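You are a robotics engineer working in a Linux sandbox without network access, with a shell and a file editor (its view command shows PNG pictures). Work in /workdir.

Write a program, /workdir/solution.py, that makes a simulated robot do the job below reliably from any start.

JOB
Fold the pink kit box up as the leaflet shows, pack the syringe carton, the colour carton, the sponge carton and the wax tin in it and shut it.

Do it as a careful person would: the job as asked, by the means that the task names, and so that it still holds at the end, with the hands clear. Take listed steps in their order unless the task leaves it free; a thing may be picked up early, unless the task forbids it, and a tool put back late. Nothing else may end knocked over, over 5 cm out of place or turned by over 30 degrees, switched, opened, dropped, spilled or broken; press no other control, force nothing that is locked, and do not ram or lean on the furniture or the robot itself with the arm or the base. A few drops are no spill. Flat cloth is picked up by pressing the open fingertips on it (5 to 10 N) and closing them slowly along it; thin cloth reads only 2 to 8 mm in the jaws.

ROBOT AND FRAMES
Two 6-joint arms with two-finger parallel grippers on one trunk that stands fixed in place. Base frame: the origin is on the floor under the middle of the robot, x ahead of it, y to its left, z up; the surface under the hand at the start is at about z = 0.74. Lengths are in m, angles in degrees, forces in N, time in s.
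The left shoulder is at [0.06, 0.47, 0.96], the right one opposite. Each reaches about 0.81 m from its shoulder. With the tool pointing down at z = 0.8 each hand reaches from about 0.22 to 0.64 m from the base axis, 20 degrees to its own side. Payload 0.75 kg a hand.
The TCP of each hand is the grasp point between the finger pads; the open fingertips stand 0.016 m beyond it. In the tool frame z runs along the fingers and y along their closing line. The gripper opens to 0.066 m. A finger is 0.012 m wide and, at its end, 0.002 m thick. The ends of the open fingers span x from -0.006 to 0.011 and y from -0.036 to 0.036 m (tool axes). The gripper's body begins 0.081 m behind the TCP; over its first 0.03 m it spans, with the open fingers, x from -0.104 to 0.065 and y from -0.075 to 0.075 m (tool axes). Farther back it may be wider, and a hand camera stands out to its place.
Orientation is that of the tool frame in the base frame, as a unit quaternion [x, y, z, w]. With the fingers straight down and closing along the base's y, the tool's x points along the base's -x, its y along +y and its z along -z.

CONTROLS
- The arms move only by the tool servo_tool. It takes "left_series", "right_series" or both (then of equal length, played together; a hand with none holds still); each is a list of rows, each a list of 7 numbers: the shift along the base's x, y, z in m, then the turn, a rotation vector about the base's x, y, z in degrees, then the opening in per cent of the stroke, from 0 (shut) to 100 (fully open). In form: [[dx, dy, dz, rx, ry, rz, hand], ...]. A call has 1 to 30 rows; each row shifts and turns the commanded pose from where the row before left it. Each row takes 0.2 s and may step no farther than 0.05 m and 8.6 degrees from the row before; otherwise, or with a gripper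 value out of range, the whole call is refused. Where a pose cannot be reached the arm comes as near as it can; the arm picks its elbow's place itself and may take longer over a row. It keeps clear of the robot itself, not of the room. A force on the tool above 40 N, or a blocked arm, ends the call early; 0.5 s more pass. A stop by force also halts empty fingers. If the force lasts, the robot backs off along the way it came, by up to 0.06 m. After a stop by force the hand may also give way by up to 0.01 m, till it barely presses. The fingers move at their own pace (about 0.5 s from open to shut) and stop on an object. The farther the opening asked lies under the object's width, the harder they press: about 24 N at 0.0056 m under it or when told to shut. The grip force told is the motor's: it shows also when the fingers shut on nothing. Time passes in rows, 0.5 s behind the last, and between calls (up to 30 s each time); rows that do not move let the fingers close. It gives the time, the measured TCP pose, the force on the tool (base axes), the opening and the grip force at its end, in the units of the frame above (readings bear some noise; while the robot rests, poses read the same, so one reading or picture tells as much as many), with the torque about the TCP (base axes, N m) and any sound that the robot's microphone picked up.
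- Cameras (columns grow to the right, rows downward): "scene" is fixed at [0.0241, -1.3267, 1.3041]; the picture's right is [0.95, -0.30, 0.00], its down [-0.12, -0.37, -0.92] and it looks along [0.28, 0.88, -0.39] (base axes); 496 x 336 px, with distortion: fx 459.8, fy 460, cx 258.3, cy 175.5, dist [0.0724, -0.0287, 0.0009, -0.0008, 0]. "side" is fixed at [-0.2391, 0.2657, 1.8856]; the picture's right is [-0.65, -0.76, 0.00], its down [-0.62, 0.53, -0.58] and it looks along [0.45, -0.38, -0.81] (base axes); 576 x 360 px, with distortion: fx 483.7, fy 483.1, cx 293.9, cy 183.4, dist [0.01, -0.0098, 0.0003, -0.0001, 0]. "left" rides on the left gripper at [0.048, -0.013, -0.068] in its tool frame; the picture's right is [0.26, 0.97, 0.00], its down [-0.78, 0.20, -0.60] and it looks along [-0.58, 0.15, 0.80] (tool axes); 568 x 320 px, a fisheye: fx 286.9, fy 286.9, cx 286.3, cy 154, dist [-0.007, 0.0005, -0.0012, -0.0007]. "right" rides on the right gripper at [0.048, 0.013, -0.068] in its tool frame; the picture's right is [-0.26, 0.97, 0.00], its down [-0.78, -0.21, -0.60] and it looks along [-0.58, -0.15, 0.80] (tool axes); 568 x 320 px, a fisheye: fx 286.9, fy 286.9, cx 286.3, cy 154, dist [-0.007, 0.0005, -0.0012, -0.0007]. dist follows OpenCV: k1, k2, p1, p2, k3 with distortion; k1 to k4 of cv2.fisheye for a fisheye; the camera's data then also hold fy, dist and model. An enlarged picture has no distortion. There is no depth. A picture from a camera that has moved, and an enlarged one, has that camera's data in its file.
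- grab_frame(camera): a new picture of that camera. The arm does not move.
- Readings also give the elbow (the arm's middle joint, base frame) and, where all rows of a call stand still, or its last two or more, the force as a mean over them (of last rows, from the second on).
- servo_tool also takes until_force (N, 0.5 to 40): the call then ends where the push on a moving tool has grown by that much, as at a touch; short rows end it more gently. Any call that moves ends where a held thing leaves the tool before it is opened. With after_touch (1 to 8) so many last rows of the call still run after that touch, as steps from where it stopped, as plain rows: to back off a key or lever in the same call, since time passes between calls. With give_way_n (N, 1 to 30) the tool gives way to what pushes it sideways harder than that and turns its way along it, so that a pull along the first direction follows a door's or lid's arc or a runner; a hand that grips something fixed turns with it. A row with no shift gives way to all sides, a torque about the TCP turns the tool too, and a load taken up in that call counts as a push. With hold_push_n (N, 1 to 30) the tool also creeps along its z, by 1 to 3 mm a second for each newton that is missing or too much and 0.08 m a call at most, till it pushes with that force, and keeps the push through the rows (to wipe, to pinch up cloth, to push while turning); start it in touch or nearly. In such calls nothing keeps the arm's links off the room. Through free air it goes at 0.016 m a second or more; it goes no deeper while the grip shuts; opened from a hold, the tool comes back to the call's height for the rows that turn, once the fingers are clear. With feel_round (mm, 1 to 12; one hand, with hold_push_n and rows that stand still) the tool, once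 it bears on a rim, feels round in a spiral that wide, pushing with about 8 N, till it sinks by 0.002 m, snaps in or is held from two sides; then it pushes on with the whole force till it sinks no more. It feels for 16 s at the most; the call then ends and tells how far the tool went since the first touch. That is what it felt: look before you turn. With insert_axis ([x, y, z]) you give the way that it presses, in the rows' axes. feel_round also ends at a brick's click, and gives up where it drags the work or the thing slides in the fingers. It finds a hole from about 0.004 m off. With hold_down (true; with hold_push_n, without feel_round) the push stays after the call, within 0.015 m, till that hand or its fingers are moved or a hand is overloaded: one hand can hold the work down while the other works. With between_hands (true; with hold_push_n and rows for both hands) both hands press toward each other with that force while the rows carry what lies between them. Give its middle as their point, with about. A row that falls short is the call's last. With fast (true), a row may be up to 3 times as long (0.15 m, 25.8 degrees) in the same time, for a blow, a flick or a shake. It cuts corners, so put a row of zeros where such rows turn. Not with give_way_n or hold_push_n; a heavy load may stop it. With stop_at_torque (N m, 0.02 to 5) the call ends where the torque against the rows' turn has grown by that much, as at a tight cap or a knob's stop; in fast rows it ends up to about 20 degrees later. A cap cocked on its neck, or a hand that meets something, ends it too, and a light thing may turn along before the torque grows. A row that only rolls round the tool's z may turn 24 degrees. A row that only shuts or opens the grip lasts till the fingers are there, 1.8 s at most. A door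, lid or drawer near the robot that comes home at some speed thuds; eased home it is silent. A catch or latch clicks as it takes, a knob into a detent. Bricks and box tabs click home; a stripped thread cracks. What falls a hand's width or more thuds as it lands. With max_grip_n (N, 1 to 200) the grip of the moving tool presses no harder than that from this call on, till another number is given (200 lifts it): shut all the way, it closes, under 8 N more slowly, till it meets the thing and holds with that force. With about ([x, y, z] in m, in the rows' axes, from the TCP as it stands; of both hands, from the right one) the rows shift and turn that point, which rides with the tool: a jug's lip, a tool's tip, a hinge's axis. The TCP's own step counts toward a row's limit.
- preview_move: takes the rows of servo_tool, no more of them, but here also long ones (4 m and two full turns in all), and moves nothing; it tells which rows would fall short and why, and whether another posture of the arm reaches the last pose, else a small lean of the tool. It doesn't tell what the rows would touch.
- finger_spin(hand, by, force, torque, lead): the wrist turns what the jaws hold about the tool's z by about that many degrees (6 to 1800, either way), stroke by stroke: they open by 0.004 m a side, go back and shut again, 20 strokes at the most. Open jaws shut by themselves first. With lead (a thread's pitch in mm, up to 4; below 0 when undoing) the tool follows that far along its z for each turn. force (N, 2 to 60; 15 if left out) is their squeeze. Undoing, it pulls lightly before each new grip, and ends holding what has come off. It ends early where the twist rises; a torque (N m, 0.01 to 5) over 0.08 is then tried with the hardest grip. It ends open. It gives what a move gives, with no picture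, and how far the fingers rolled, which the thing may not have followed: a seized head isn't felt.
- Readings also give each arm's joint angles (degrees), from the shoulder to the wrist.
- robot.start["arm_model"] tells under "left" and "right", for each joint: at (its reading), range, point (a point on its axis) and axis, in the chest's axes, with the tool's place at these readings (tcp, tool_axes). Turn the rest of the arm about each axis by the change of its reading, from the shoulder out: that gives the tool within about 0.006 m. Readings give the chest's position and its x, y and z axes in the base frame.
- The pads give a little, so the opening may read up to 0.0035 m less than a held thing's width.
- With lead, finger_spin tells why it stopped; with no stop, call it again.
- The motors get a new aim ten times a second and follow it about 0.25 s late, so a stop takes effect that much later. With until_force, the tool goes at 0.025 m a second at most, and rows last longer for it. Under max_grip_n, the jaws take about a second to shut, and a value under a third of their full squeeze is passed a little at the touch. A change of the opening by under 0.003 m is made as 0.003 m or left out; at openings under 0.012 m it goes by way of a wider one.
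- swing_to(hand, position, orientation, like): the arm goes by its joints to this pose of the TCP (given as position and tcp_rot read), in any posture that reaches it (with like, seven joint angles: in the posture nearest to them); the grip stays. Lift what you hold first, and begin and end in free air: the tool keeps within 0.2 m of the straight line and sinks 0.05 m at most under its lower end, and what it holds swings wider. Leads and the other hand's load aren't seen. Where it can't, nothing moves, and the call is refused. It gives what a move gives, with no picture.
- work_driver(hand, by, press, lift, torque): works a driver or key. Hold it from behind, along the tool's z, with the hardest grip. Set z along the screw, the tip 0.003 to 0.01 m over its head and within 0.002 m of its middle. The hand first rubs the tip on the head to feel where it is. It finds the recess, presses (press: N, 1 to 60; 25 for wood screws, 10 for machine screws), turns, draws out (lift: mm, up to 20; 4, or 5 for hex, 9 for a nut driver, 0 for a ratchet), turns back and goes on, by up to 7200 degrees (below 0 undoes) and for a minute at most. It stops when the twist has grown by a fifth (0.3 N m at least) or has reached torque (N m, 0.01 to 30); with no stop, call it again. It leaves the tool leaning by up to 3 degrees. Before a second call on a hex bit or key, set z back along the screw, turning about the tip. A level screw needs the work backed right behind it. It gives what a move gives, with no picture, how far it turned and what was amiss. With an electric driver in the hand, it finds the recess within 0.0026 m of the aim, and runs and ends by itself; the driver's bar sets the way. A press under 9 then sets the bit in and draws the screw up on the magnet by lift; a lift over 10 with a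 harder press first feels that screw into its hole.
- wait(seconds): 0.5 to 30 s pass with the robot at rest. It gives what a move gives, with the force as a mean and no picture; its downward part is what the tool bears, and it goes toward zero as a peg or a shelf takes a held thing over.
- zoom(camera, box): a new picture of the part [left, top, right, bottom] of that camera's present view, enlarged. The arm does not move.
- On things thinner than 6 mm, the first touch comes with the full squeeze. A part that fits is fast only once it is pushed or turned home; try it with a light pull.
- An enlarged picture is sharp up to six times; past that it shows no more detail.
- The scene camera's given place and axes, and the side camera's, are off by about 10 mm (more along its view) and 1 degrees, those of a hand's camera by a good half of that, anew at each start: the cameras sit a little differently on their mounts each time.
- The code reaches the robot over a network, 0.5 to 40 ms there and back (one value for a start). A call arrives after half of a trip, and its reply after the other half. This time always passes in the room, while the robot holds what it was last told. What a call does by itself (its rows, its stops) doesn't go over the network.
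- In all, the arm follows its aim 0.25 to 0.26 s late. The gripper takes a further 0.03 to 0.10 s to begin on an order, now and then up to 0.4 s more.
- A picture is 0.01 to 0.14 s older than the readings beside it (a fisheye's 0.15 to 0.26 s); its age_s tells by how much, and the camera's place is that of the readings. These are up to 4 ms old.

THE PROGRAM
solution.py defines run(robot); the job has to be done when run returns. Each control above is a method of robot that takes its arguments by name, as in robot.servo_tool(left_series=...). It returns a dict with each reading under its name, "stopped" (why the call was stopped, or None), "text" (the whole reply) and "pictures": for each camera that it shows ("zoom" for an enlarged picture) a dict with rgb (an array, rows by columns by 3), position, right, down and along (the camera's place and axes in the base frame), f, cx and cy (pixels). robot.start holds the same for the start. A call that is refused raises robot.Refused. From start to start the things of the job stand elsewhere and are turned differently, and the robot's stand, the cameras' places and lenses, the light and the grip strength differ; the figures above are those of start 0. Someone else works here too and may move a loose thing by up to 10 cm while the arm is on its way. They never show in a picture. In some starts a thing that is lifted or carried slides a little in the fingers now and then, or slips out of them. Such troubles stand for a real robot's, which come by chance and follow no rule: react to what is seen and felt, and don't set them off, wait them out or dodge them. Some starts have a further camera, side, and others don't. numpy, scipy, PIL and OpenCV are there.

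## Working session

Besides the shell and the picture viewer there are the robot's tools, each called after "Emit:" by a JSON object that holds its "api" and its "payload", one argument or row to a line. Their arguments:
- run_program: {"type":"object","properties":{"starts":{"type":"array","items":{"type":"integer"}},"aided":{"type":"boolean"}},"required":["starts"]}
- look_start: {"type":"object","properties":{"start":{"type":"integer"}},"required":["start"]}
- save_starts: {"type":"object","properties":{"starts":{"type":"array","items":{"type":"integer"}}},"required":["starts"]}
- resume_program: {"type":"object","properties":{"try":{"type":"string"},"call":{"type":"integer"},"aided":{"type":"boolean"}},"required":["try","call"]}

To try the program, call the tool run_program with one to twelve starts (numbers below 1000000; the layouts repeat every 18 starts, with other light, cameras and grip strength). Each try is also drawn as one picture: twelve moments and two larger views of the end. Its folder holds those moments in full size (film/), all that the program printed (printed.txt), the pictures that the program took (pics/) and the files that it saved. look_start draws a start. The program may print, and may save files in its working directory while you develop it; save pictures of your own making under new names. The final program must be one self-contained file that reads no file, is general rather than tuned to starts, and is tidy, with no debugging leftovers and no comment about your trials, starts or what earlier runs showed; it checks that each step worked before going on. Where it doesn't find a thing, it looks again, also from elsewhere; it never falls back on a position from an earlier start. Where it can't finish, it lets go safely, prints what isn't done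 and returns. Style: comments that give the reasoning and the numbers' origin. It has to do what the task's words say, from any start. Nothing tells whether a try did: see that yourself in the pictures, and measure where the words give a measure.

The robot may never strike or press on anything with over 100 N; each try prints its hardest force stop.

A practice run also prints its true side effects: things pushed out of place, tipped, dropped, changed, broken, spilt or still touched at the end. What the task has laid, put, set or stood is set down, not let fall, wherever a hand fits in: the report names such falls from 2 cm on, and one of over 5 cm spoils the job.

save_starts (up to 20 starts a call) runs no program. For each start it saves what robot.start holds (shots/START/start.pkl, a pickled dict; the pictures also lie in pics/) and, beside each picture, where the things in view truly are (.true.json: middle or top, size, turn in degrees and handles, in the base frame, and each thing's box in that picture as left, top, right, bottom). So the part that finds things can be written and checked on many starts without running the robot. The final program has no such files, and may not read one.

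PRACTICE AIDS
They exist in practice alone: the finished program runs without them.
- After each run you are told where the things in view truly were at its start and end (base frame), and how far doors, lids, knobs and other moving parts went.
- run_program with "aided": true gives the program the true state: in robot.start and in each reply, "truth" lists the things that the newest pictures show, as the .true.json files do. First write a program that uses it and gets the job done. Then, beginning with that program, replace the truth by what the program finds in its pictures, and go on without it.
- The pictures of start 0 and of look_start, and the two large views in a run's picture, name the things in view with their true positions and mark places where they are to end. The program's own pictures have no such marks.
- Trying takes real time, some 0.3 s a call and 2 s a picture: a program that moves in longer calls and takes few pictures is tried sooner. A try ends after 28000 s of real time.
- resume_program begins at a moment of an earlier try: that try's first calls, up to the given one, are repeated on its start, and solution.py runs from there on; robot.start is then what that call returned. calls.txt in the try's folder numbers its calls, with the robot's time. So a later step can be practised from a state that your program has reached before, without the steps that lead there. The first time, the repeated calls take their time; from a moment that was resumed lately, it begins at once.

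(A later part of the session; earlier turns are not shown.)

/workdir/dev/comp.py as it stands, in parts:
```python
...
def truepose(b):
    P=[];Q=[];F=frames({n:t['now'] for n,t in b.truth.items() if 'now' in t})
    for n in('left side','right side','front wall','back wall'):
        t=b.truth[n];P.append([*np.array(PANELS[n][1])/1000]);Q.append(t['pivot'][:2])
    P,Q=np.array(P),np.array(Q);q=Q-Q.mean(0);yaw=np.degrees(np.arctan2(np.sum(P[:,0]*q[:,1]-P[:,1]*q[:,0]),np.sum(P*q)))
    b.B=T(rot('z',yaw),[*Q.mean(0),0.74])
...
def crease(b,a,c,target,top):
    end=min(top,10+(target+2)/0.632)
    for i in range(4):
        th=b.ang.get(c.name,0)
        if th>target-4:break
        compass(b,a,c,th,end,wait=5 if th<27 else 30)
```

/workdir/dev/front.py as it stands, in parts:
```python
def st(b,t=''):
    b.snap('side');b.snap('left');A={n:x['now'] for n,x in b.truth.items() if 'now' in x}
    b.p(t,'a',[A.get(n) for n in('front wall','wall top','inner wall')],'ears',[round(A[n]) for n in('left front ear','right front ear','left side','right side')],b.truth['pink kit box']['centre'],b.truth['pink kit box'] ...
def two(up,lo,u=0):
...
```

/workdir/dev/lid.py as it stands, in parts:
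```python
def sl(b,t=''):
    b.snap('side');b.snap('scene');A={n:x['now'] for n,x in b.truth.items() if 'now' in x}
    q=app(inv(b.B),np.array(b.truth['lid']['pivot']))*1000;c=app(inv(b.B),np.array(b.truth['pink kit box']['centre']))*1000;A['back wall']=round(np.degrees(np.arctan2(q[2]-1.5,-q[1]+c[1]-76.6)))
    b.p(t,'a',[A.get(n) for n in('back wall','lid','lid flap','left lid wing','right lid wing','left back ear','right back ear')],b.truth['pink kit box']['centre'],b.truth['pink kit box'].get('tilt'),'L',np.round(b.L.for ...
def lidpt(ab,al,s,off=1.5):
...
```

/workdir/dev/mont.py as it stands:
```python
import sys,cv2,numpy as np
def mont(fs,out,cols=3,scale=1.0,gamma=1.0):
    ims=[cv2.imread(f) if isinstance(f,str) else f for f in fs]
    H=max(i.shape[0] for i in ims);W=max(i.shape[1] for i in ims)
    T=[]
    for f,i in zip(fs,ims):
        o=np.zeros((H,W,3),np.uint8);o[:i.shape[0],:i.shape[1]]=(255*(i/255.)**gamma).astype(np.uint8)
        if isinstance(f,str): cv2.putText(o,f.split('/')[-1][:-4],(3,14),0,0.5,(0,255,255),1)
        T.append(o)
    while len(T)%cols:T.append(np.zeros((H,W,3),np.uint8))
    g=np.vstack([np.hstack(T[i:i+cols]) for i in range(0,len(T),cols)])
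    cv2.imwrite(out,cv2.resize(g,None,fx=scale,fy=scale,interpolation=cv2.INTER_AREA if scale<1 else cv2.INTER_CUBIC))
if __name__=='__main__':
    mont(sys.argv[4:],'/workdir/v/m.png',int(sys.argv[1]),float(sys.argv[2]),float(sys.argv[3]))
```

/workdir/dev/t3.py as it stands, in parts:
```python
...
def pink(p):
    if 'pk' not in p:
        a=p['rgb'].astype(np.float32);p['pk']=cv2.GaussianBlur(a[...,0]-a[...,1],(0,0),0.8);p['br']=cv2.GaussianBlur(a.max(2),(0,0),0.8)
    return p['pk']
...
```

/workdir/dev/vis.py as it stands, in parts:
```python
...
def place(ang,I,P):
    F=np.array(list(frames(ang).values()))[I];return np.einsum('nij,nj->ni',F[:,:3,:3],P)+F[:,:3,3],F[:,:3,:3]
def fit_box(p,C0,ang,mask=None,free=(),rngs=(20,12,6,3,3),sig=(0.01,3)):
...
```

```bash
cd /workdir/dev; python3 mont.py 2 1.0 0.9 ../runs/046_start4/pics/{843_left,865_right}.png ../runs/044_start4/pics/{685_right,790_right}.png; grep -l preview_move e*.py | tail -3; cat $(grep -l preview_move e*.py | tail -1) | head -20
```

```text
e18.py
import re
def main(b):
    b.B=np.eye(4);first=True
    for h,sg in(('right',-1),):
      a=b.arm[h];C=a.cmd
      for yaw in(90,0,180,-90):
        for lean in(0,15,30,45):
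            res=[]
            for y in(-0.15,-0.05,0.05,0.15,0.25,0.35,0.45):
                M=hand((420,sg*y*1000,750),yaw,lean,180)
                w=Rot.from_matrix(M[:3,:3]@C[:3,:3].T).as_rotvec(degrees=True)
                if yaw==180:w=w*np.sign(w[2]) if w[2]<0 and False else w
                rows=[[*map(float,M[:3,3]-C[:3,3]),*map(float,w),50]]+[[-0.01,0,0,0,0,0,50]]*29
                r=b.robot.preview_move(**{h+'_series':rows})
                t=r['text']
                if first:b.p(list(r.keys()),t[:700]);first=False
                m=re.search(r'row (\d+): the arm would meet',t);m2=re.search(r'row (\d+)',t)
                res.append(str(430-10*int(m.group(1))) if m else '?'+m2.group(1) if m2 else '-')
            b.p(h,yaw,lean,' '.join(res))[ WARN:0@0.007] global loadsave.cpp:275 findDecoder imread_('../runs/046_start4/pics/843_left.png'): can't open/read file: check file path/integrity
Traceback (most recent call last):
  File "/workdir/dev/mont.py", line 14, in <module>
    mont(sys.argv[4:],'/workdir/v/m.png',int(sys.argv[1]),float(sys.argv[2]),float(sys.argv[3]))
    ~~~~^^^^^^^^^^^^^^^^^^^^^^^^^^^^^^^^^^^^^^^^^^^^^^^^^^^^^^^^^^^^^^^^^^^^^^^^^^^^^^^^^^^^^^^^
  File "/workdir/dev/mont.py", line 4, in mont
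    H=max(i.shape[0] for i in ims);W=max(i.shape[1] for i in ims)
  File "/workdir/dev/mont.py", line 4, in <genexpr>
    H=max(i.shape[0] for i in ims);W=max(i.shape[1] for i in ims)
          ^^^^^^^
AttributeError: 'NoneType' object has no attribute 'shape'
```

View /workdir/v/m.png

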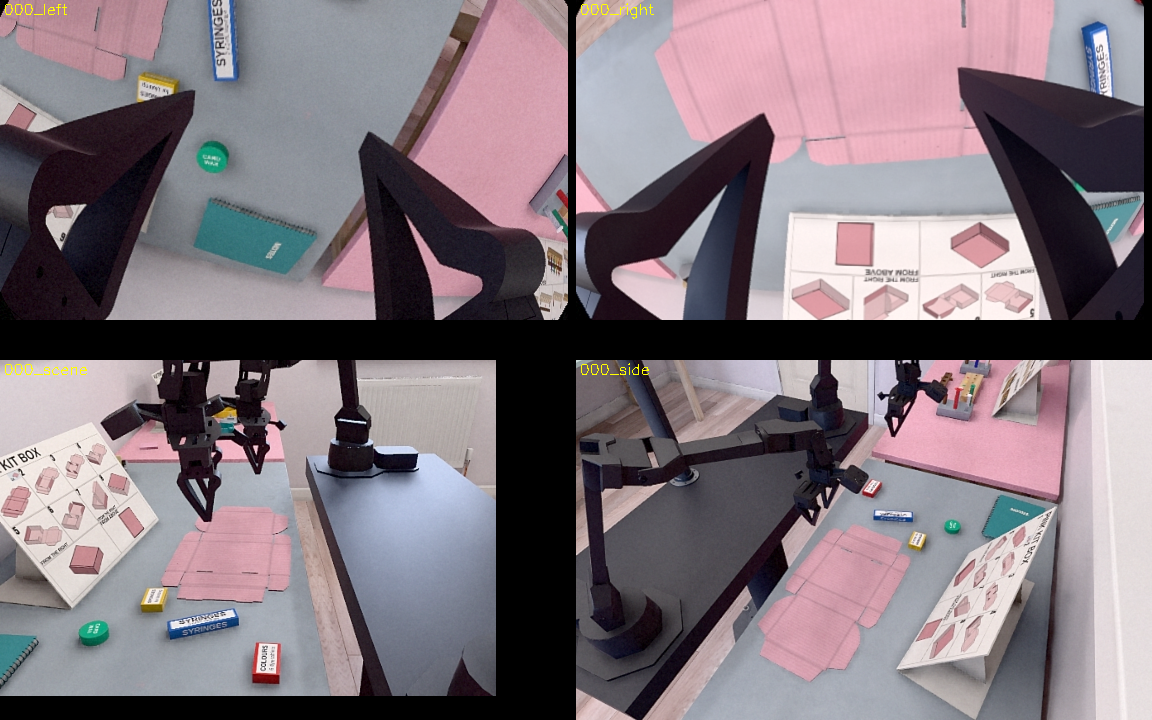

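```bash
cd /workdir/dev; python3 mont.py 2 1.0 0.9 ../runs/044_start4/pics/{843_left,865_right,685_right,790_right}.png
```

```text
[ WARN:0@0.012] global loadsave.cpp:275 findDecoder imread_('../runs/044_start4/pics/865_right.png'): can't open/read file: check file path/integrity
Traceback (most recent call last):
  File "/workdir/dev/mont.py", line 14, in <module>
    mont(sys.argv[4:],'/workdir/v/m.png',int(sys.argv[1]),float(sys.argv[2]),float(sys.argv[3]))
    ~~~~^^^^^^^^^^^^^^^^^^^^^^^^^^^^^^^^^^^^^^^^^^^^^^^^^^^^^^^^^^^^^^^^^^^^^^^^^^^^^^^^^^^^^^^^
  File "/workdir/dev/mont.py", line 4, in mont
    H=max(i.shape[0] for i in ims);W=max(i.shape[1] for i in ims)
  File "/workdir/dev/mont.py", line 4, in <genexpr>
    H=max(i.shape[0] for i in ims);W=max(i.shape[1] for i in ims)
          ^^^^^^^
AttributeError: 'NoneType' object has no attribute 'shape'
```

View /workdir/v/m.png

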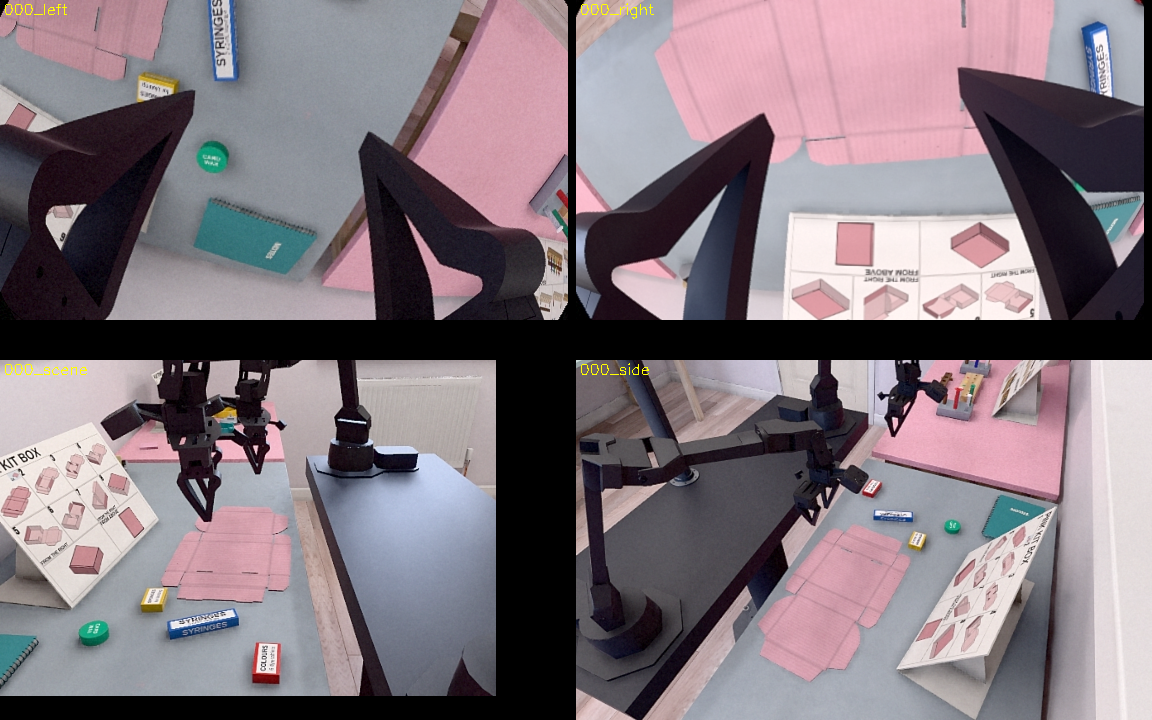

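```bash
cd /workdir/dev; rm ../v/m.png; python3 mont.py 2 1.0 0.9 ../runs/044_start4/pics/{843_left,685_right,790_right}.png ../runs/046_start4/pics/865_right.png && ls -la ../v/m.png
```

```text
-rw-r--r-- 1 agent agent 968317 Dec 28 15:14 ../v/m.png
```

View /workdir/v/m.png

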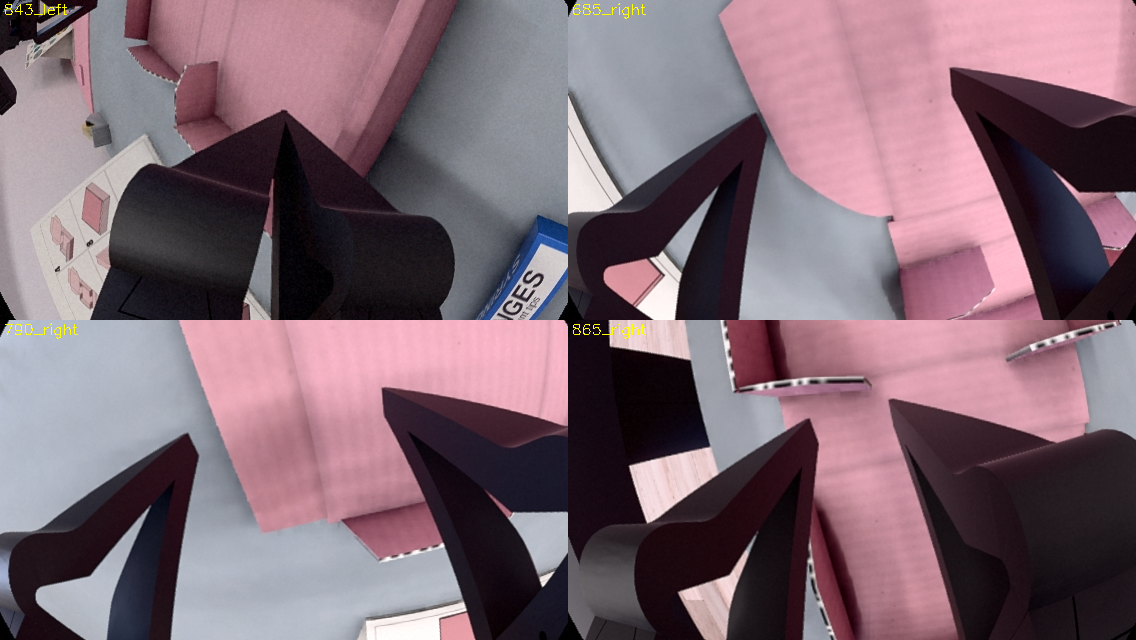

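```bash
mkdir -p /workdir/src && cd /workdir/src && cat > a_geometry.py <<'E'
"""Folds the pink kit box as its leaflet shows, packs the four things in it and shuts it.

Lengths are in mm, angles in degrees, forces in N. The world frame is the base frame with z = 0 on
the table top. The box frame has its origin under the middle of the box's base, u across the box
away from the robot, v toward the front wall (the robot's left) and z up.

The arms are read several degrees wrong, so the program first calibrates them on the flat blank,
whose outline is known, and from then on follows the box and every crease with the hand cameras.
"""
import itertools

import cv2
import numpy as np
from scipy.ndimage import map_coordinates
from scipy.optimize import least_squares
from scipy.spatial.transform import Rotation

X, Y, Z = np.eye(3)
inv, norm = np.linalg.inv, np.linalg.norm
TABLE = 740.0  # height of the table top in the base frame, from the task


class Trouble(Exception):
    """A step did not work out. It is tried again from what the cameras then show."""


# ---------------------------------------------------------------------------------------- geometry

def unit(deg):
    return np.stack([np.cos(np.radians(deg)), np.sin(np.radians(deg))], -1)


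def heading(v):
    return np.degrees(np.arctan2(v[..., 1], v[..., 0]))


def wrap(deg, period=360):
    return (deg + period / 2) % period - period / 2


def rot(axis, deg):
    """Rotation about an axis; deg may be an array."""
    v = np.multiply.outer(np.radians(deg), axis)
    return Rotation.from_rotvec(v.reshape(-1, 3)).as_matrix().reshape(v.shape[:-1] + (3, 3))


def frame(R=np.eye(3), p=(0, 0, 0)):
    p = np.asarray(p, float)
    M = np.zeros(np.broadcast_shapes(R.shape[:-2], p.shape[:-1]) + (4, 4))
    M[..., :3, :3], M[..., :3, 3], M[..., 3, 3] = R, p, 1
    return M


def shift(x, y, z):
    return frame(p=(x, y, z))


def planar(x, y, yaw):
    return frame(rot(Z, yaw), np.stack([x, y, np.zeros_like(x)], -1))


def apply(M, P):
    return np.einsum('...ij,...j->...i', M[..., :3, :3], np.asarray(P, float)) + M[..., :3, 3]


def twist(x):
    return frame(Rotation.from_rotvec(x[3:6], degrees=True).as_matrix(), x[:3])


def untwist(M):
    return np.r_[M[:3, 3], Rotation.from_matrix(M[:3, :3]).as_rotvec(degrees=True)]


def grid(*axes):
    return np.stack(np.meshgrid(*axes, indexing='ij'), -1)


# -------------------------------------------------------------------------------------- kinematics

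# Joint axes and link offsets as in robot.start['arm_model']; the last link ends at the TCP.
SHOULDER = {'left': np.array([60.0, 470, 220]), 'right': np.array([60.0, -470, 220])}
CHAIN = ((Z, (0, 0, 0)), (Y, (0, 0, 0)), (Y, (59.6, 0, 300)),
         (Z, (0, 0, 200)), (Y, (0, 0, 100)), (Z, (0, 0, 199.7)))
DOWN = np.diag([-1.0, 1, -1])   # fingers straight down, closing along y
TIP = np.array([3.6, 0, 16])    # middle of the fingers' ends in the tool frame
OPEN = 66.0


def links(side, q):
    M, out = frame(p=SHOULDER[side]), []
    for (axis, offset), angle in zip(CHAIN, q):
        M = M @ frame(rot(axis, angle), offset)
        out.append(M)
    return out


def forward(side, q):
    return links(side, q)[-1]


def wrist(side, M):
    """The wrist's centre, from the shoulder."""
    return apply(M, (0, 0, -199.7)) - SHOULDER[side]


def joints(side, M):
    """Elbow-up inverse kinematics of one pose or many; out of reach, the arm is stretched."""
    w = wrist(side, M)
    upper, crook = np.hypot(59.6, 300), np.arctan2(59.6, 300)
    bend = np.arccos(np.clip(((w * w).sum(-1) - upper ** 2 - 300 ** 2) / (600 * upper), -1, 1))
    dip = (np.arctan2(norm(w[..., :2], axis=-1), w[..., 2])
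           - np.arctan2(300 * np.sin(bend), upper + 300 * np.cos(bend)))
    q0, q1, q2 = heading(w), np.degrees(dip - crook), np.degrees(bend + crook)
    W = np.swapaxes(rot(Z, q0) @ rot(Y, q1 + q2), -1, -2) @ M[..., :3, :3]
    return np.stack([q0, q1, q2, heading(W[..., :, 2]),
                     np.degrees(np.arccos(np.clip(W[..., 2, 2], -1, 1))),
                     heading(W[..., 2, :] * (-1, 1, 0))], -1)


def torques(side, q, point, force):
    """Joint torques (N m) that exert a force at a point of the tool."""
    chain = links(side, q)
    at = apply(chain[-1], point)
    return np.array([np.cross(at - M[:3, 3], force) @ M[:3, :3] @ axis
                     for M, (axis, _) in zip(chain, CHAIN)]) / 1000


def hand(tip, yaw=0, lean=0, toward=0, finger=0, width=0):
    """Tool pose with its fingertips at `tip`.

    At yaw 0 the jaws close along y and the camera looks along x. The hand leans by `lean` toward
    the heading `toward`. With finger = +-1, `tip` is the inner edge of the finger on the tool's
    +-y side, the jaws being `width` apart.
    """
    R = rot((*unit(toward + 90), 0), lean) @ rot(Z, yaw) @ DOWN
    return frame(R, np.asarray(tip, float) - R @ (TIP + Y * finger * width / 2))


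E
cat > b_blank.py <<'E'
# --------------------------------------------------------------------------------------- the blank

CARD = 3.0  # thickness; the creases hinge at half of it


def _mirrored(points):
    points = np.array(points, float)
    return np.r_[points, (points * (-1, 1))[::-1]]


def _panels():
    """name -> (parent, point on its crease, direction away from the parent, outline).

    The numbers are the die-cut shape of the kit box, measured on pictures of the flat blank.
    """
    panels = {
        'base': (None, None, None, _mirrored([(91.6, 76.6), (91.6, -76.6)])),
        'front wall': ('base', (0, 76.6), (0, 1), _mirrored([(92.7, 123.7), (92.7, 81.5), (91.6, 76.6)])),
        'wall top': ('front wall', (0, 123.7), (0, 1), _mirrored([(88.3, 130.4), (88.7, 123.7)])),
        'inner wall': ('wall top', (0, 130.4), (0, 1), _mirrored(
            [(33, 174.4), (34.5, 177.4), (65.9, 177.4), (67.3, 174.4), (85.4, 174.4), (88.3, 130.4)])),
        'back wall': ('base', (0, -76.6), (0, -1), _mirrored([(91.6, -76.6), (91.6, -123.6)])),
        'lid': ('back wall', (0, -123.6), (0, -1), _mirrored([(87.9, -123.6), (87.9, -266.9)])),
        'flap': ('lid', (0, -266.9), (0, -1), _mirrored([(82.3, -266.9), (70.9, -304.4)]))}
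    for end, s in (('far ', 1), ('near ', -1)):
        for name, parent, at, away, outline in (
                ('side', 'base', (91.6, 0), (1, 0),
                 [(91.6, 73.3), (138.3, 73.3), (138.3, -73.3), (91.6, -73.3)]),
                ('front ear', end + 'side', (115, 73.3), (0, 1),
                 [(94.6, 73.3), (94.6, 132.3), (126.2, 132.3), (136.4, 112.5), (136.4, 73.3)]),
                ('back ear', end + 'side', (115, -73.3), (0, -1),
                 [(94.6, -73.3), (94.6, -126.6), (126.7, -126.6), (136.5, -106.4), (136.5, -73.3)]),
                ('wing', 'lid', (87, -195), (1, 0),
                 [(87.9, -128.8), (95, -130.4), (103.9, -136.3), (114.9, -149.8), (126.4, -171.3),
                  (126.4, -243.8), (87.9, -258.9)])):
            panels[end + name] = (parent, *(np.array(a, float) * (s, 1) for a in (at, away, outline)))
    return panels


PANELS = _panels()
NAMES = list(PANELS)    # parents come before their children; angles are arrays in this order
INDEX = {name: i for i, name in enumerate(NAMES)}
PARENT = np.array([0] + [INDEX[PANELS[n][0]] for n in NAMES[1:]])
PIVOT = np.array([(0, 0, 0)] + [(*PANELS[n][1], CARD / 2) for n in NAMES[1:]])
AWAY = np.array([(0, 0, 0)] + [(*PANELS[n][2], 0) for n in NAMES[1:]], float)
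AXIS = np.cross(AWAY, Z)
CORNERS = [np.c_[PANELS[n][3], np.full(len(PANELS[n][3]), CARD / 2)] for n in NAMES]
# CARRIES[i, j]: folding crease i moves panel j.
CARRIES = np.linalg.matrix_power(np.eye(len(NAMES)) + np.eye(len(NAMES))[:, PARENT], 3) > 0
CARRIES[0] = False


def _flat_map():
    """Which panel covers each quarter millimetre of the flat blank (-1: none)."""
    cover = np.full((1300, 2200), -1, np.int8)
    for i, corners in enumerate(CORNERS):
        cv2.fillPoly(cover, [np.round((corners[:, 1::-1] + (330, 160)) * 4).astype(np.int32)], i)
    return cover


FLAT = _flat_map()


def panel_at(P):
    i = np.clip(np.round((P[..., :2] + (160, 330)) * 4), 0, np.array(FLAT.shape) - 1).astype(int)
    return FLAT[i[..., 0], i[..., 1]]


def _rim_samples():
    """Points every 3 mm round each panel: panel, place, outward normal, and the panel beyond."""
    rows = []
    for i, corners in enumerate(CORNERS):
        after = np.roll(corners, -1, 0)
        sense = np.sign(np.cross(corners, after)[:, 2].sum())
        for a, b in zip(corners, after):
            count = int(norm(b - a) / 3)
            out = sense * np.cross(b - a, Z) / norm(b - a)
            rows += [(i, *(a + (b - a) * (k + 0.5) / count), *out) for k in range(count)]
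    rows = np.array(rows)
    return rows[:, 0].astype(int), rows[:, 1:4], rows[:, 4:], panel_at(rows[:, 1:4] + 0.7 * rows[:, 4:])


RIM_PANEL, RIM_POINT, RIM_OUT, RIM_BEYOND = _rim_samples()
RIM_FOLD = (RIM_BEYOND == PARENT[RIM_PANEL]) & (RIM_PANEL > 0)
RIM_CUT = ~RIM_FOLD & ((RIM_BEYOND <= 0) | (PARENT[RIM_BEYOND] != RIM_PANEL))


def panel_frames(angles):
    """For each panel, the motion that takes it from the flat blank to its folded place."""
    R = Rotation.from_rotvec(AXIS * np.asarray(angles)[:, None], degrees=True).as_matrix()
    F = frame(R, PIVOT - np.einsum('nij,nj->ni', R, PIVOT))
    for i in range(1, len(NAMES)):
        F[i] = F[PARENT[i]] @ F[i]
    return F


def first_hit(F, eye, P):
    """Where the rays from the eye through P first meet a face of card: 1 at P, inf for never."""
    G = inv(F)
    e, d = apply(G, eye)[:, None], (P - eye) @ np.swapaxes(G[:, :3, :3], 1, 2)
    nearest = np.full(len(P), np.inf)
    for face in (0, CARD):
        t = (face - e[..., 2]) / np.where(d[..., 2] == 0, 1e-9, d[..., 2])
        met = (t > 0) & (panel_at(e + d * t[..., None]) == np.arange(len(F))[:, None])
        nearest = np.minimum(nearest, np.where(met, t, np.inf).min(0))
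    return nearest


def pink_edges(angles, eye):
    """The places where, seen from the eye, pink should border on something that is not pink.

    These are the outline against the table and both borders of the cut edges, which are black and
    white. Returns the panel, place, direction along the edge and direction from pink to not pink.
    """
    F = panel_frames(angles)
    R = F[RIM_PANEL, :3, :3]
    P, out, up = apply(F[RIM_PANEL], RIM_POINT), np.einsum('nij,nj->ni', R, RIM_OUT), R[:, :, 2]
    along = np.cross(up, out)
    distance = norm(eye - P, axis=1, keepdims=True)
    sight = (eye - P) / distance
    tilt = (sight * up).sum(1)
    face = up * np.sign(tilt)[:, None]
    across = np.cross(along, sight)
    across /= norm(across, axis=1, keepdims=True)
    across *= np.sign((across * out).sum(1))[:, None]
    pixel = distance / 290
    cut_shows = CARD * (sight * out).sum(1) > 1.3 * pixel[:, 0]
    # A crease is part of the outline where both its panels lie to one side of the line of sight.
    parent_way = np.einsum('nij,nj->ni', F[PARENT[RIM_PANEL], :3, :3], RIM_OUT)
    silhouette = RIM_FOLD & ((across * parent_way).sum(1) < -0.05) & (abs(tilt) > 0.05)
    found = []
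    for use, place, sense, backed in (
            (RIM_CUT & (abs(tilt) > 0.12) & ~cut_shows, P + face * CARD / 2, 1, False),
            (RIM_CUT & (abs(tilt) > 0.12) & cut_shows, P + face * CARD / 2, 1, None),
            (RIM_CUT & (abs(tilt) <= 0.12) & cut_shows, P + face * CARD / 2, 1, 'face'),
            (RIM_CUT & cut_shows, P - face * CARD / 2, -1, True),
            (silhouette, P + across * CARD / 2, 1, False)):
        i = np.flatnonzero(use)
        keep = first_hit(F, eye, place[i]) > 1 - 4 / distance[i, 0]
        if backed is not None:
            beside = across[i] * pixel[i] * (-2.5 if backed == 'face' else 2.5)
            keep &= np.isfinite(first_hit(F, eye, place[i] + beside)) == bool(backed)
        i = i[keep]
        found.append((RIM_PANEL[i], place[i], along[i], sense * across[i]))
    return tuple(np.concatenate(part) for part in zip(*found))


E
cat > c_vision.py <<'E'
# ---------------------------------------------------------------------------------------- pictures

class View:
    """A picture of a hand's fisheye camera, with the arm's readings at that moment."""

    def __init__(self, picture, arm):
        self.arm, self.q, self.width = arm, arm.q, arm.width
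        self.rgb = picture['rgb']
        self.f = np.array([picture['f'], picture.get('fy', picture['f'])])
        self.centre = np.array([picture['cx'], picture['cy']])
        self.lens = np.r_[picture['dist'][3::-1], 1]
        self.size = np.array(self.rgb.shape[1::-1])
        self.smooth = cv2.GaussianBlur(self.rgb.astype(np.float32), (0, 0), 0.8)
        # Red minus green is high on the card, lit or shaded, and about 0 on all else near it.
        self.pink = self.smooth[..., 0] - self.smooth[..., 1]
        self.blind = self._robot_mask()

    @property
    def pose(self):
        """The camera in the world, by the arm's present calibration."""
        return forward(self.arm.side, self.q + self.arm.offset) @ self.arm.mount

    def project(self, P):
        """Pixels of points given in the camera's frame."""
        r = norm(P[..., :2], axis=-1) + 1e-9
        angle = np.minimum(np.arctan2(r, P[..., 2]), 1.5)
        return P[..., :2] * (angle * np.polyval(self.lens, angle ** 2) / r)[..., None] * self.f + self.centre

    def rays(self, pixels):
        """Directions of pixels in the world."""
        p = (pixels - self.centre) / self.f
        angle = r = norm(p, axis=-1, keepdims=True) + 1e-9
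        for _ in range(5):
            angle = r / np.polyval(self.lens, angle ** 2)
        return np.concatenate([p / r * np.sin(angle), np.cos(angle)], -1) @ self.pose[:3, :3].T

    def _robot_mask(self):
        """The hand's own fingers, by their shape, and whatever else is black and broad."""
        mask = cv2.morphologyEx(np.uint8(self.smooth.max(2) < 50), cv2.MORPH_OPEN, np.ones((7, 7)))
        to_camera = inv(self.arm.mount)
        for s in (-1, 1):
            # Sections of a finger: height above its end, and its extent along the tool's x.
            sections = np.array([[(x, s * (self.width / 2 + y), 16 - h)
                                  for x in xs for y in (0, 2.1 + 0.44 * min(h, 58))]
                                 for h, *xs in ((0, 8.5, -1.35), (40, 17, -16), (52, 28, -20),
                                                (62, 30, -24), (80, 24, -26))])
            for a, b in zip(sections, sections[1:]):
                for k in (0, 0.25, 0.5, 0.75):
                    piece = self.project(apply(to_camera, np.r_[a + (b - a) * k, a + (b - a) * (k + 0.25)]))
                    cv2.fillConvexPoly(mask, cv2.convexHull(piece.astype(np.int32)), 1)
        mask = cv2.dilate(mask, np.ones((9, 9)))
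        mask[:3] = mask[-3:] = mask[:, :3] = mask[:, -3:] = 1
        return mask > 0

    def hidden(self, pixels):
        i = np.clip(np.round(pixels), 0, self.size - 1).astype(int)
        return self.blind[i[..., 1], i[..., 0]]

    def colours_at(self, P):
        """The colours at points of the world (an array of rows), and where they are not seen."""
        pixels = self.project(apply(inv(self.pose), P)).astype(np.float32)
        return cv2.remap(self.smooth, pixels, None, cv2.INTER_LINEAR), self.hidden(pixels)

    def edge_normals(self, C, P, along, across):
        """Pixels and normals of model edges, and how many pixels a shift of 1 mm moves them."""
        pixels = self.project(apply(C, P))
        J = np.stack([self.project(apply(C, P + 0.1 * e)) - pixels for e in (X, Y, Z)], -1) * 10
        normals = np.einsum('nij,nj->ni', J, along)[:, ::-1] * (1, -1)
        normals /= norm(normals, axis=1, keepdims=True) + 1e-9
        gain = np.einsum('ni,nij->nj', normals, J)
        sense = np.sign((gain * across).sum(1))[:, None]
        return pixels, normals * sense, gain * sense


def find_steps(channel, pixels, normals, reach):
    """Offset (px) and height of the best downward step of a channel along each normal."""
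    span = np.ceil(np.max(reach, initial=1)) + 1.5
    k = np.arange(-span, span + 0.1, 0.5)
    at = pixels[:, None] + normals[:, None] * k[:, None]
    profile = map_coordinates(channel, [at[..., 1], at[..., 0]], order=1, mode='nearest')
    fall, k = profile[:, :-4] - profile[:, 4:], k[2:-2]
    near = k / np.reshape(reach, (-1, 1))
    j = (fall * np.exp(-0.5 * near ** 2) * (abs(near) <= 1))[:, 1:-1].argmax(1) + 1
    a, b, c = (fall[np.arange(len(j)), j + d] for d in (-1, 0, 1))
    return k[j] + 0.25 * np.clip((a - c) / np.minimum(a - 2 * b + c, -1e-6), -2, 2), b


def robust_step(A, offsets, weights, x, sigma, scale):
    """Gauss-Newton step of x (prior 0 +- sigma) that explains the offsets, outliers apart."""
    step = np.zeros(len(x))
    for widen in (4, 2, 1, 1):
        w = weights / (1 + ((offsets - A @ step) / (scale * widen)) ** 2)
        information = A.T @ (A * w[:, None])
        step = np.linalg.solve(information + np.diag(sigma ** -2.0), A.T @ (w * offsets) - x / sigma ** 2)
    return step, information


def fit_mount(views):
    """The camera's true place on the hand, from the outline of the open fingers in its pictures.

    Returns the pose in the tool frame and the information matrix of that fit.
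    """
    view, model = views[0], []
    dark = -np.mean([v.smooth.mean(2) for v in views], 0)
    for s in (-1, 1):
        # A finger's end, and the two long edges that bound it as the camera sees it.
        a, b = np.array([(8.5, s * view.width / 2, 16), (-1.35, s * view.width / 2, 16)])
        for start, way, length, out in ((a + (0, s * 2.1, 0), (0.2, s * 0.44, -1), 25, (0, s, 0.3)),
                                        (a - 0.7 * X, -X, 8, Z), (b, (-0.36, s * 0.1, -1), 35, -X)):
            model += [(start + np.multiply(way, k), way, out) for k in np.linspace(1, length, 12)]
    P, along, across = np.swapaxes(np.array(model, float), 0, 1)
    x, sigma = np.zeros(6), np.array([5, 5, 5, 1.0, 1, 1])
    # Turns are taken about the camera, where they have least to do with its shifts.
    lever = P - view.arm.mount[:3, 3]
    pivot = frame(p=view.arm.mount[:3, 3])
    for reach in (30, 20, 14, 10, 5, 3, 3):
        mount = inv(pivot @ twist(x) @ inv(pivot)) @ view.arm.mount
        pixels, normals, gain = view.edge_normals(inv(mount), P, along, across)
        offsets, height = find_steps(dark, pixels, normals, reach)
        A = np.c_[gain, np.radians(np.cross(lever, gain))]
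        step, information = robust_step(A, offsets, (height > 15) * 4.0, x, sigma, reach / 8)
        x += step
    if (abs(offsets) < 1).sum() < 0.6 * len(P):
        raise Trouble('the %s hand does not make out its fingers' % view.arm.side)
    return mount, information + np.diag(sigma ** -2.0)


# ------------------------------------------------------------------------------- following the box

LEAST_STEP = 8  # of red minus green over 2 px; the card's edges give 15 to 35, the grain 2 or 3


class Fit:
    """The folded model fitted to the pink edges in one picture.

    `sigma` tells how far the box's pose (shifts, turns) and each crease may be from the guess.
    Panels that `skip` marks are left out.
    """

    def __init__(self, view, pose, angles, sigma, skip=None):
        x, to_camera = np.zeros(len(sigma)), inv(view.pose)
        for widest in (24, 16, 10, 6, 4, 3, 3):
            C = to_camera @ pose @ twist(x[:6])
            F = panel_frames(angles + x[6:])
            panel, P, along, across = pink_edges(angles + x[6:], inv(C)[:3, 3])
            pixels, normals, gain = view.edge_normals(C, P, along, across)
            use = ~view.hidden(pixels) & (True if skip is None else ~skip[panel])
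            panel, P, pixels, normals, gain = (a[use] for a in (panel, P, pixels, normals, gain))
            swing = np.cross(np.einsum('nij,nj->ni', F[:, :3, :3], AXIS), P[:, None] - apply(F, PIVOT))
            A = np.c_[gain, np.radians(np.cross(P, gain)),
                      np.radians((swing * gain[:, None]).sum(2)) * CARRIES[:, panel].T]
            reach = np.minimum(2.5 + 2.5 * norm(A * sigma, axis=1), widest)
            offsets, height = find_steps(view.pink, pixels, normals, reach)
            seen = (height > LEAST_STEP) & ~view.hidden(pixels + normals * offsets[:, None])
            # The model is good to about 0.5 mm, so near edges count for no more than far ones.
            noise = np.hypot(0.7, 0.5 * norm(gain, axis=1))
            step, self.information = robust_step(A, offsets, seen / noise ** 2, x, sigma, noise * reach / 5)
            x += step
        self.pose, self.angles = pose @ twist(x[:6]), angles + x[6:]
        self.sigma = np.sqrt(np.diag(inv(self.information + np.diag(sigma ** -2.0))))
        self.expected = np.bincount(panel, minlength=len(NAMES))
        self.found = np.bincount(panel, seen & (abs(offsets - A @ step) < 1.3 * noise), len(NAMES))
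        self.share = self.found.sum() / (self.expected.sum() + 20)


def scan_crease(view, pose, angles, i, choices, skip):
    """How well each of the angles in `choices` for crease i accounts for the edges in the picture."""
    C, angles, scores = inv(view.pose) @ pose, angles.copy(), []
    for angles[i] in choices:
        panel, P, along, across = pink_edges(angles, inv(C)[:3, 3])
        pixels, normals, gain = view.edge_normals(C, P, along, across)
        use = ~view.hidden(pixels) & ~skip[panel]
        _, height = find_steps(view.pink, pixels[use], normals[use], 1 + norm(gain[use], axis=1))
        scores.append((np.clip(height / LEAST_STEP - 0.5, 0, 1) - 0.4).sum())
    return np.array(scores)


def pinkness(colours):
    """1 for the card, -1 for the grey table, the wooden floor and white paper."""
    return np.clip(((colours[..., 0] - colours[..., 1]) / (colours.sum(-1) + 30) - 0.07) / 0.02, -1, 1)


def search_box(views, angles, guess, shifts, turns):
    """The pose near a guess at which the box's silhouette best covers the pink on the table."""
    cell, half = 4, 100
    reach = half + shifts // cell
    k = np.arange(-reach, reach + 1) * cell
    floor = apply(guess, grid(k, k, [0])[:, :, 0])
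    turns = np.arange(-turns, turns + 1, 3)
    score = np.zeros((len(turns),) + (2 * (reach - half) + 1,) * 2)
    for view in views:
        colours, hidden = view.colours_at(floor)
        evidence = np.float32(pinkness(colours) * ~hidden)
        eye = apply(inv(guess), view.pose[:3, 3])
        for layer, turn in zip(score, turns):
            shape = np.zeros((2 * half + 1,) * 2, np.float32)
            for M, corners in zip(frame(rot(Z, turn)) @ panel_frames(angles), CORNERS):
                P = apply(M, corners)
                P = eye + (P - eye) * (eye[2] / np.maximum(eye[2] - P[:, 2:], 20))
                cv2.fillPoly(shape, [np.round(P[:, 1::-1] / cell + half).astype(np.int32)], 1)
            # Only a band along the silhouette counts: a wide pink surface then scores nothing.
            band = np.ones((13, 13))
            layer += cv2.matchTemplate(evidence, 2 * shape - cv2.dilate(shape, band) - cv2.erode(shape, band),
                                       cv2.TM_CCORR)
    t, i, j = np.unravel_index(score.argmax(), score.shape)
    return guess @ planar(k[half + i], k[half + j], turns[t])


class Box:
    """What is known of the box: its pose on the table and its creases' angles, with their doubts."""

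    def __init__(self):
        self.pose = None
        self.angles = np.zeros(len(NAMES))
        self.doubt = np.full(len(NAMES), 0.3)

    def __getitem__(self, name):
        return self.angles[INDEX[name]]

    def expect(self, name, angle, doubt):
        """Notes the angle that a move should have left at a crease."""
        self.angles[INDEX[name]], self.doubt[INDEX[name]] = angle, doubt

    def points(self, name, P):
        """Where points of the flat blank's panel are now, in the box frame."""
        return apply(panel_frames(self.angles)[INDEX[name]], P)

    def update(self, view):
        """Corrects the pose and the angles by a picture. Tells whether the box was made out."""
        angles, doubt = self.angles.copy(), np.maximum(self.doubt, 0.3 + 0.02 * abs(self.angles))
        loose = doubt > 4
        skip = CARRIES[loose].any(0)
        # The box may have slid; the height and tilts only take up the camera's small errors.
        sigma = np.r_[8, 8, 0.7, 0.25, 0.25, 2.5, np.minimum(doubt, 4)]
        fit = Fit(view, self.pose, angles, sigma, skip)
        if fit.share < 0.7:
            again = Fit(view, search_box([view], angles, self.pose, 120, 30), angles, sigma, skip)
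            if again.share > fit.share + 0.1:
                fit = again
        if loose.any():
            guess, angles = angles, fit.angles.copy()
            for i in np.flatnonzero(loose):
                loose[i] = False
                choices = guess[i] + np.arange(-3 * doubt[i], 3 * doubt[i] + 1, 2)
                scores = scan_crease(view, fit.pose, angles, i, choices, CARRIES[loose].any(0))
                angles[i] = choices[np.argmax(scores - ((choices - guess[i]) / doubt[i]) ** 2)]
            fit = Fit(view, fit.pose, angles, np.r_[2, 2, sigma[2:5], 0.7, sigma[6:]])
        self.fit = fit
        if fit.share < 0.55:
            return False
        self.pose = planar(*fit.pose[:2, 3], heading(fit.pose[:, 0]))
        settled = fit.sigma[6:] < 0.6 * sigma[6:]
        settled &= CARRIES @ fit.found > 0.5 * (CARRIES @ fit.expected)
        self.angles[settled], self.doubt[settled] = fit.angles[settled], fit.sigma[6:][settled]
        return True


E
```

```text
(no output)
```

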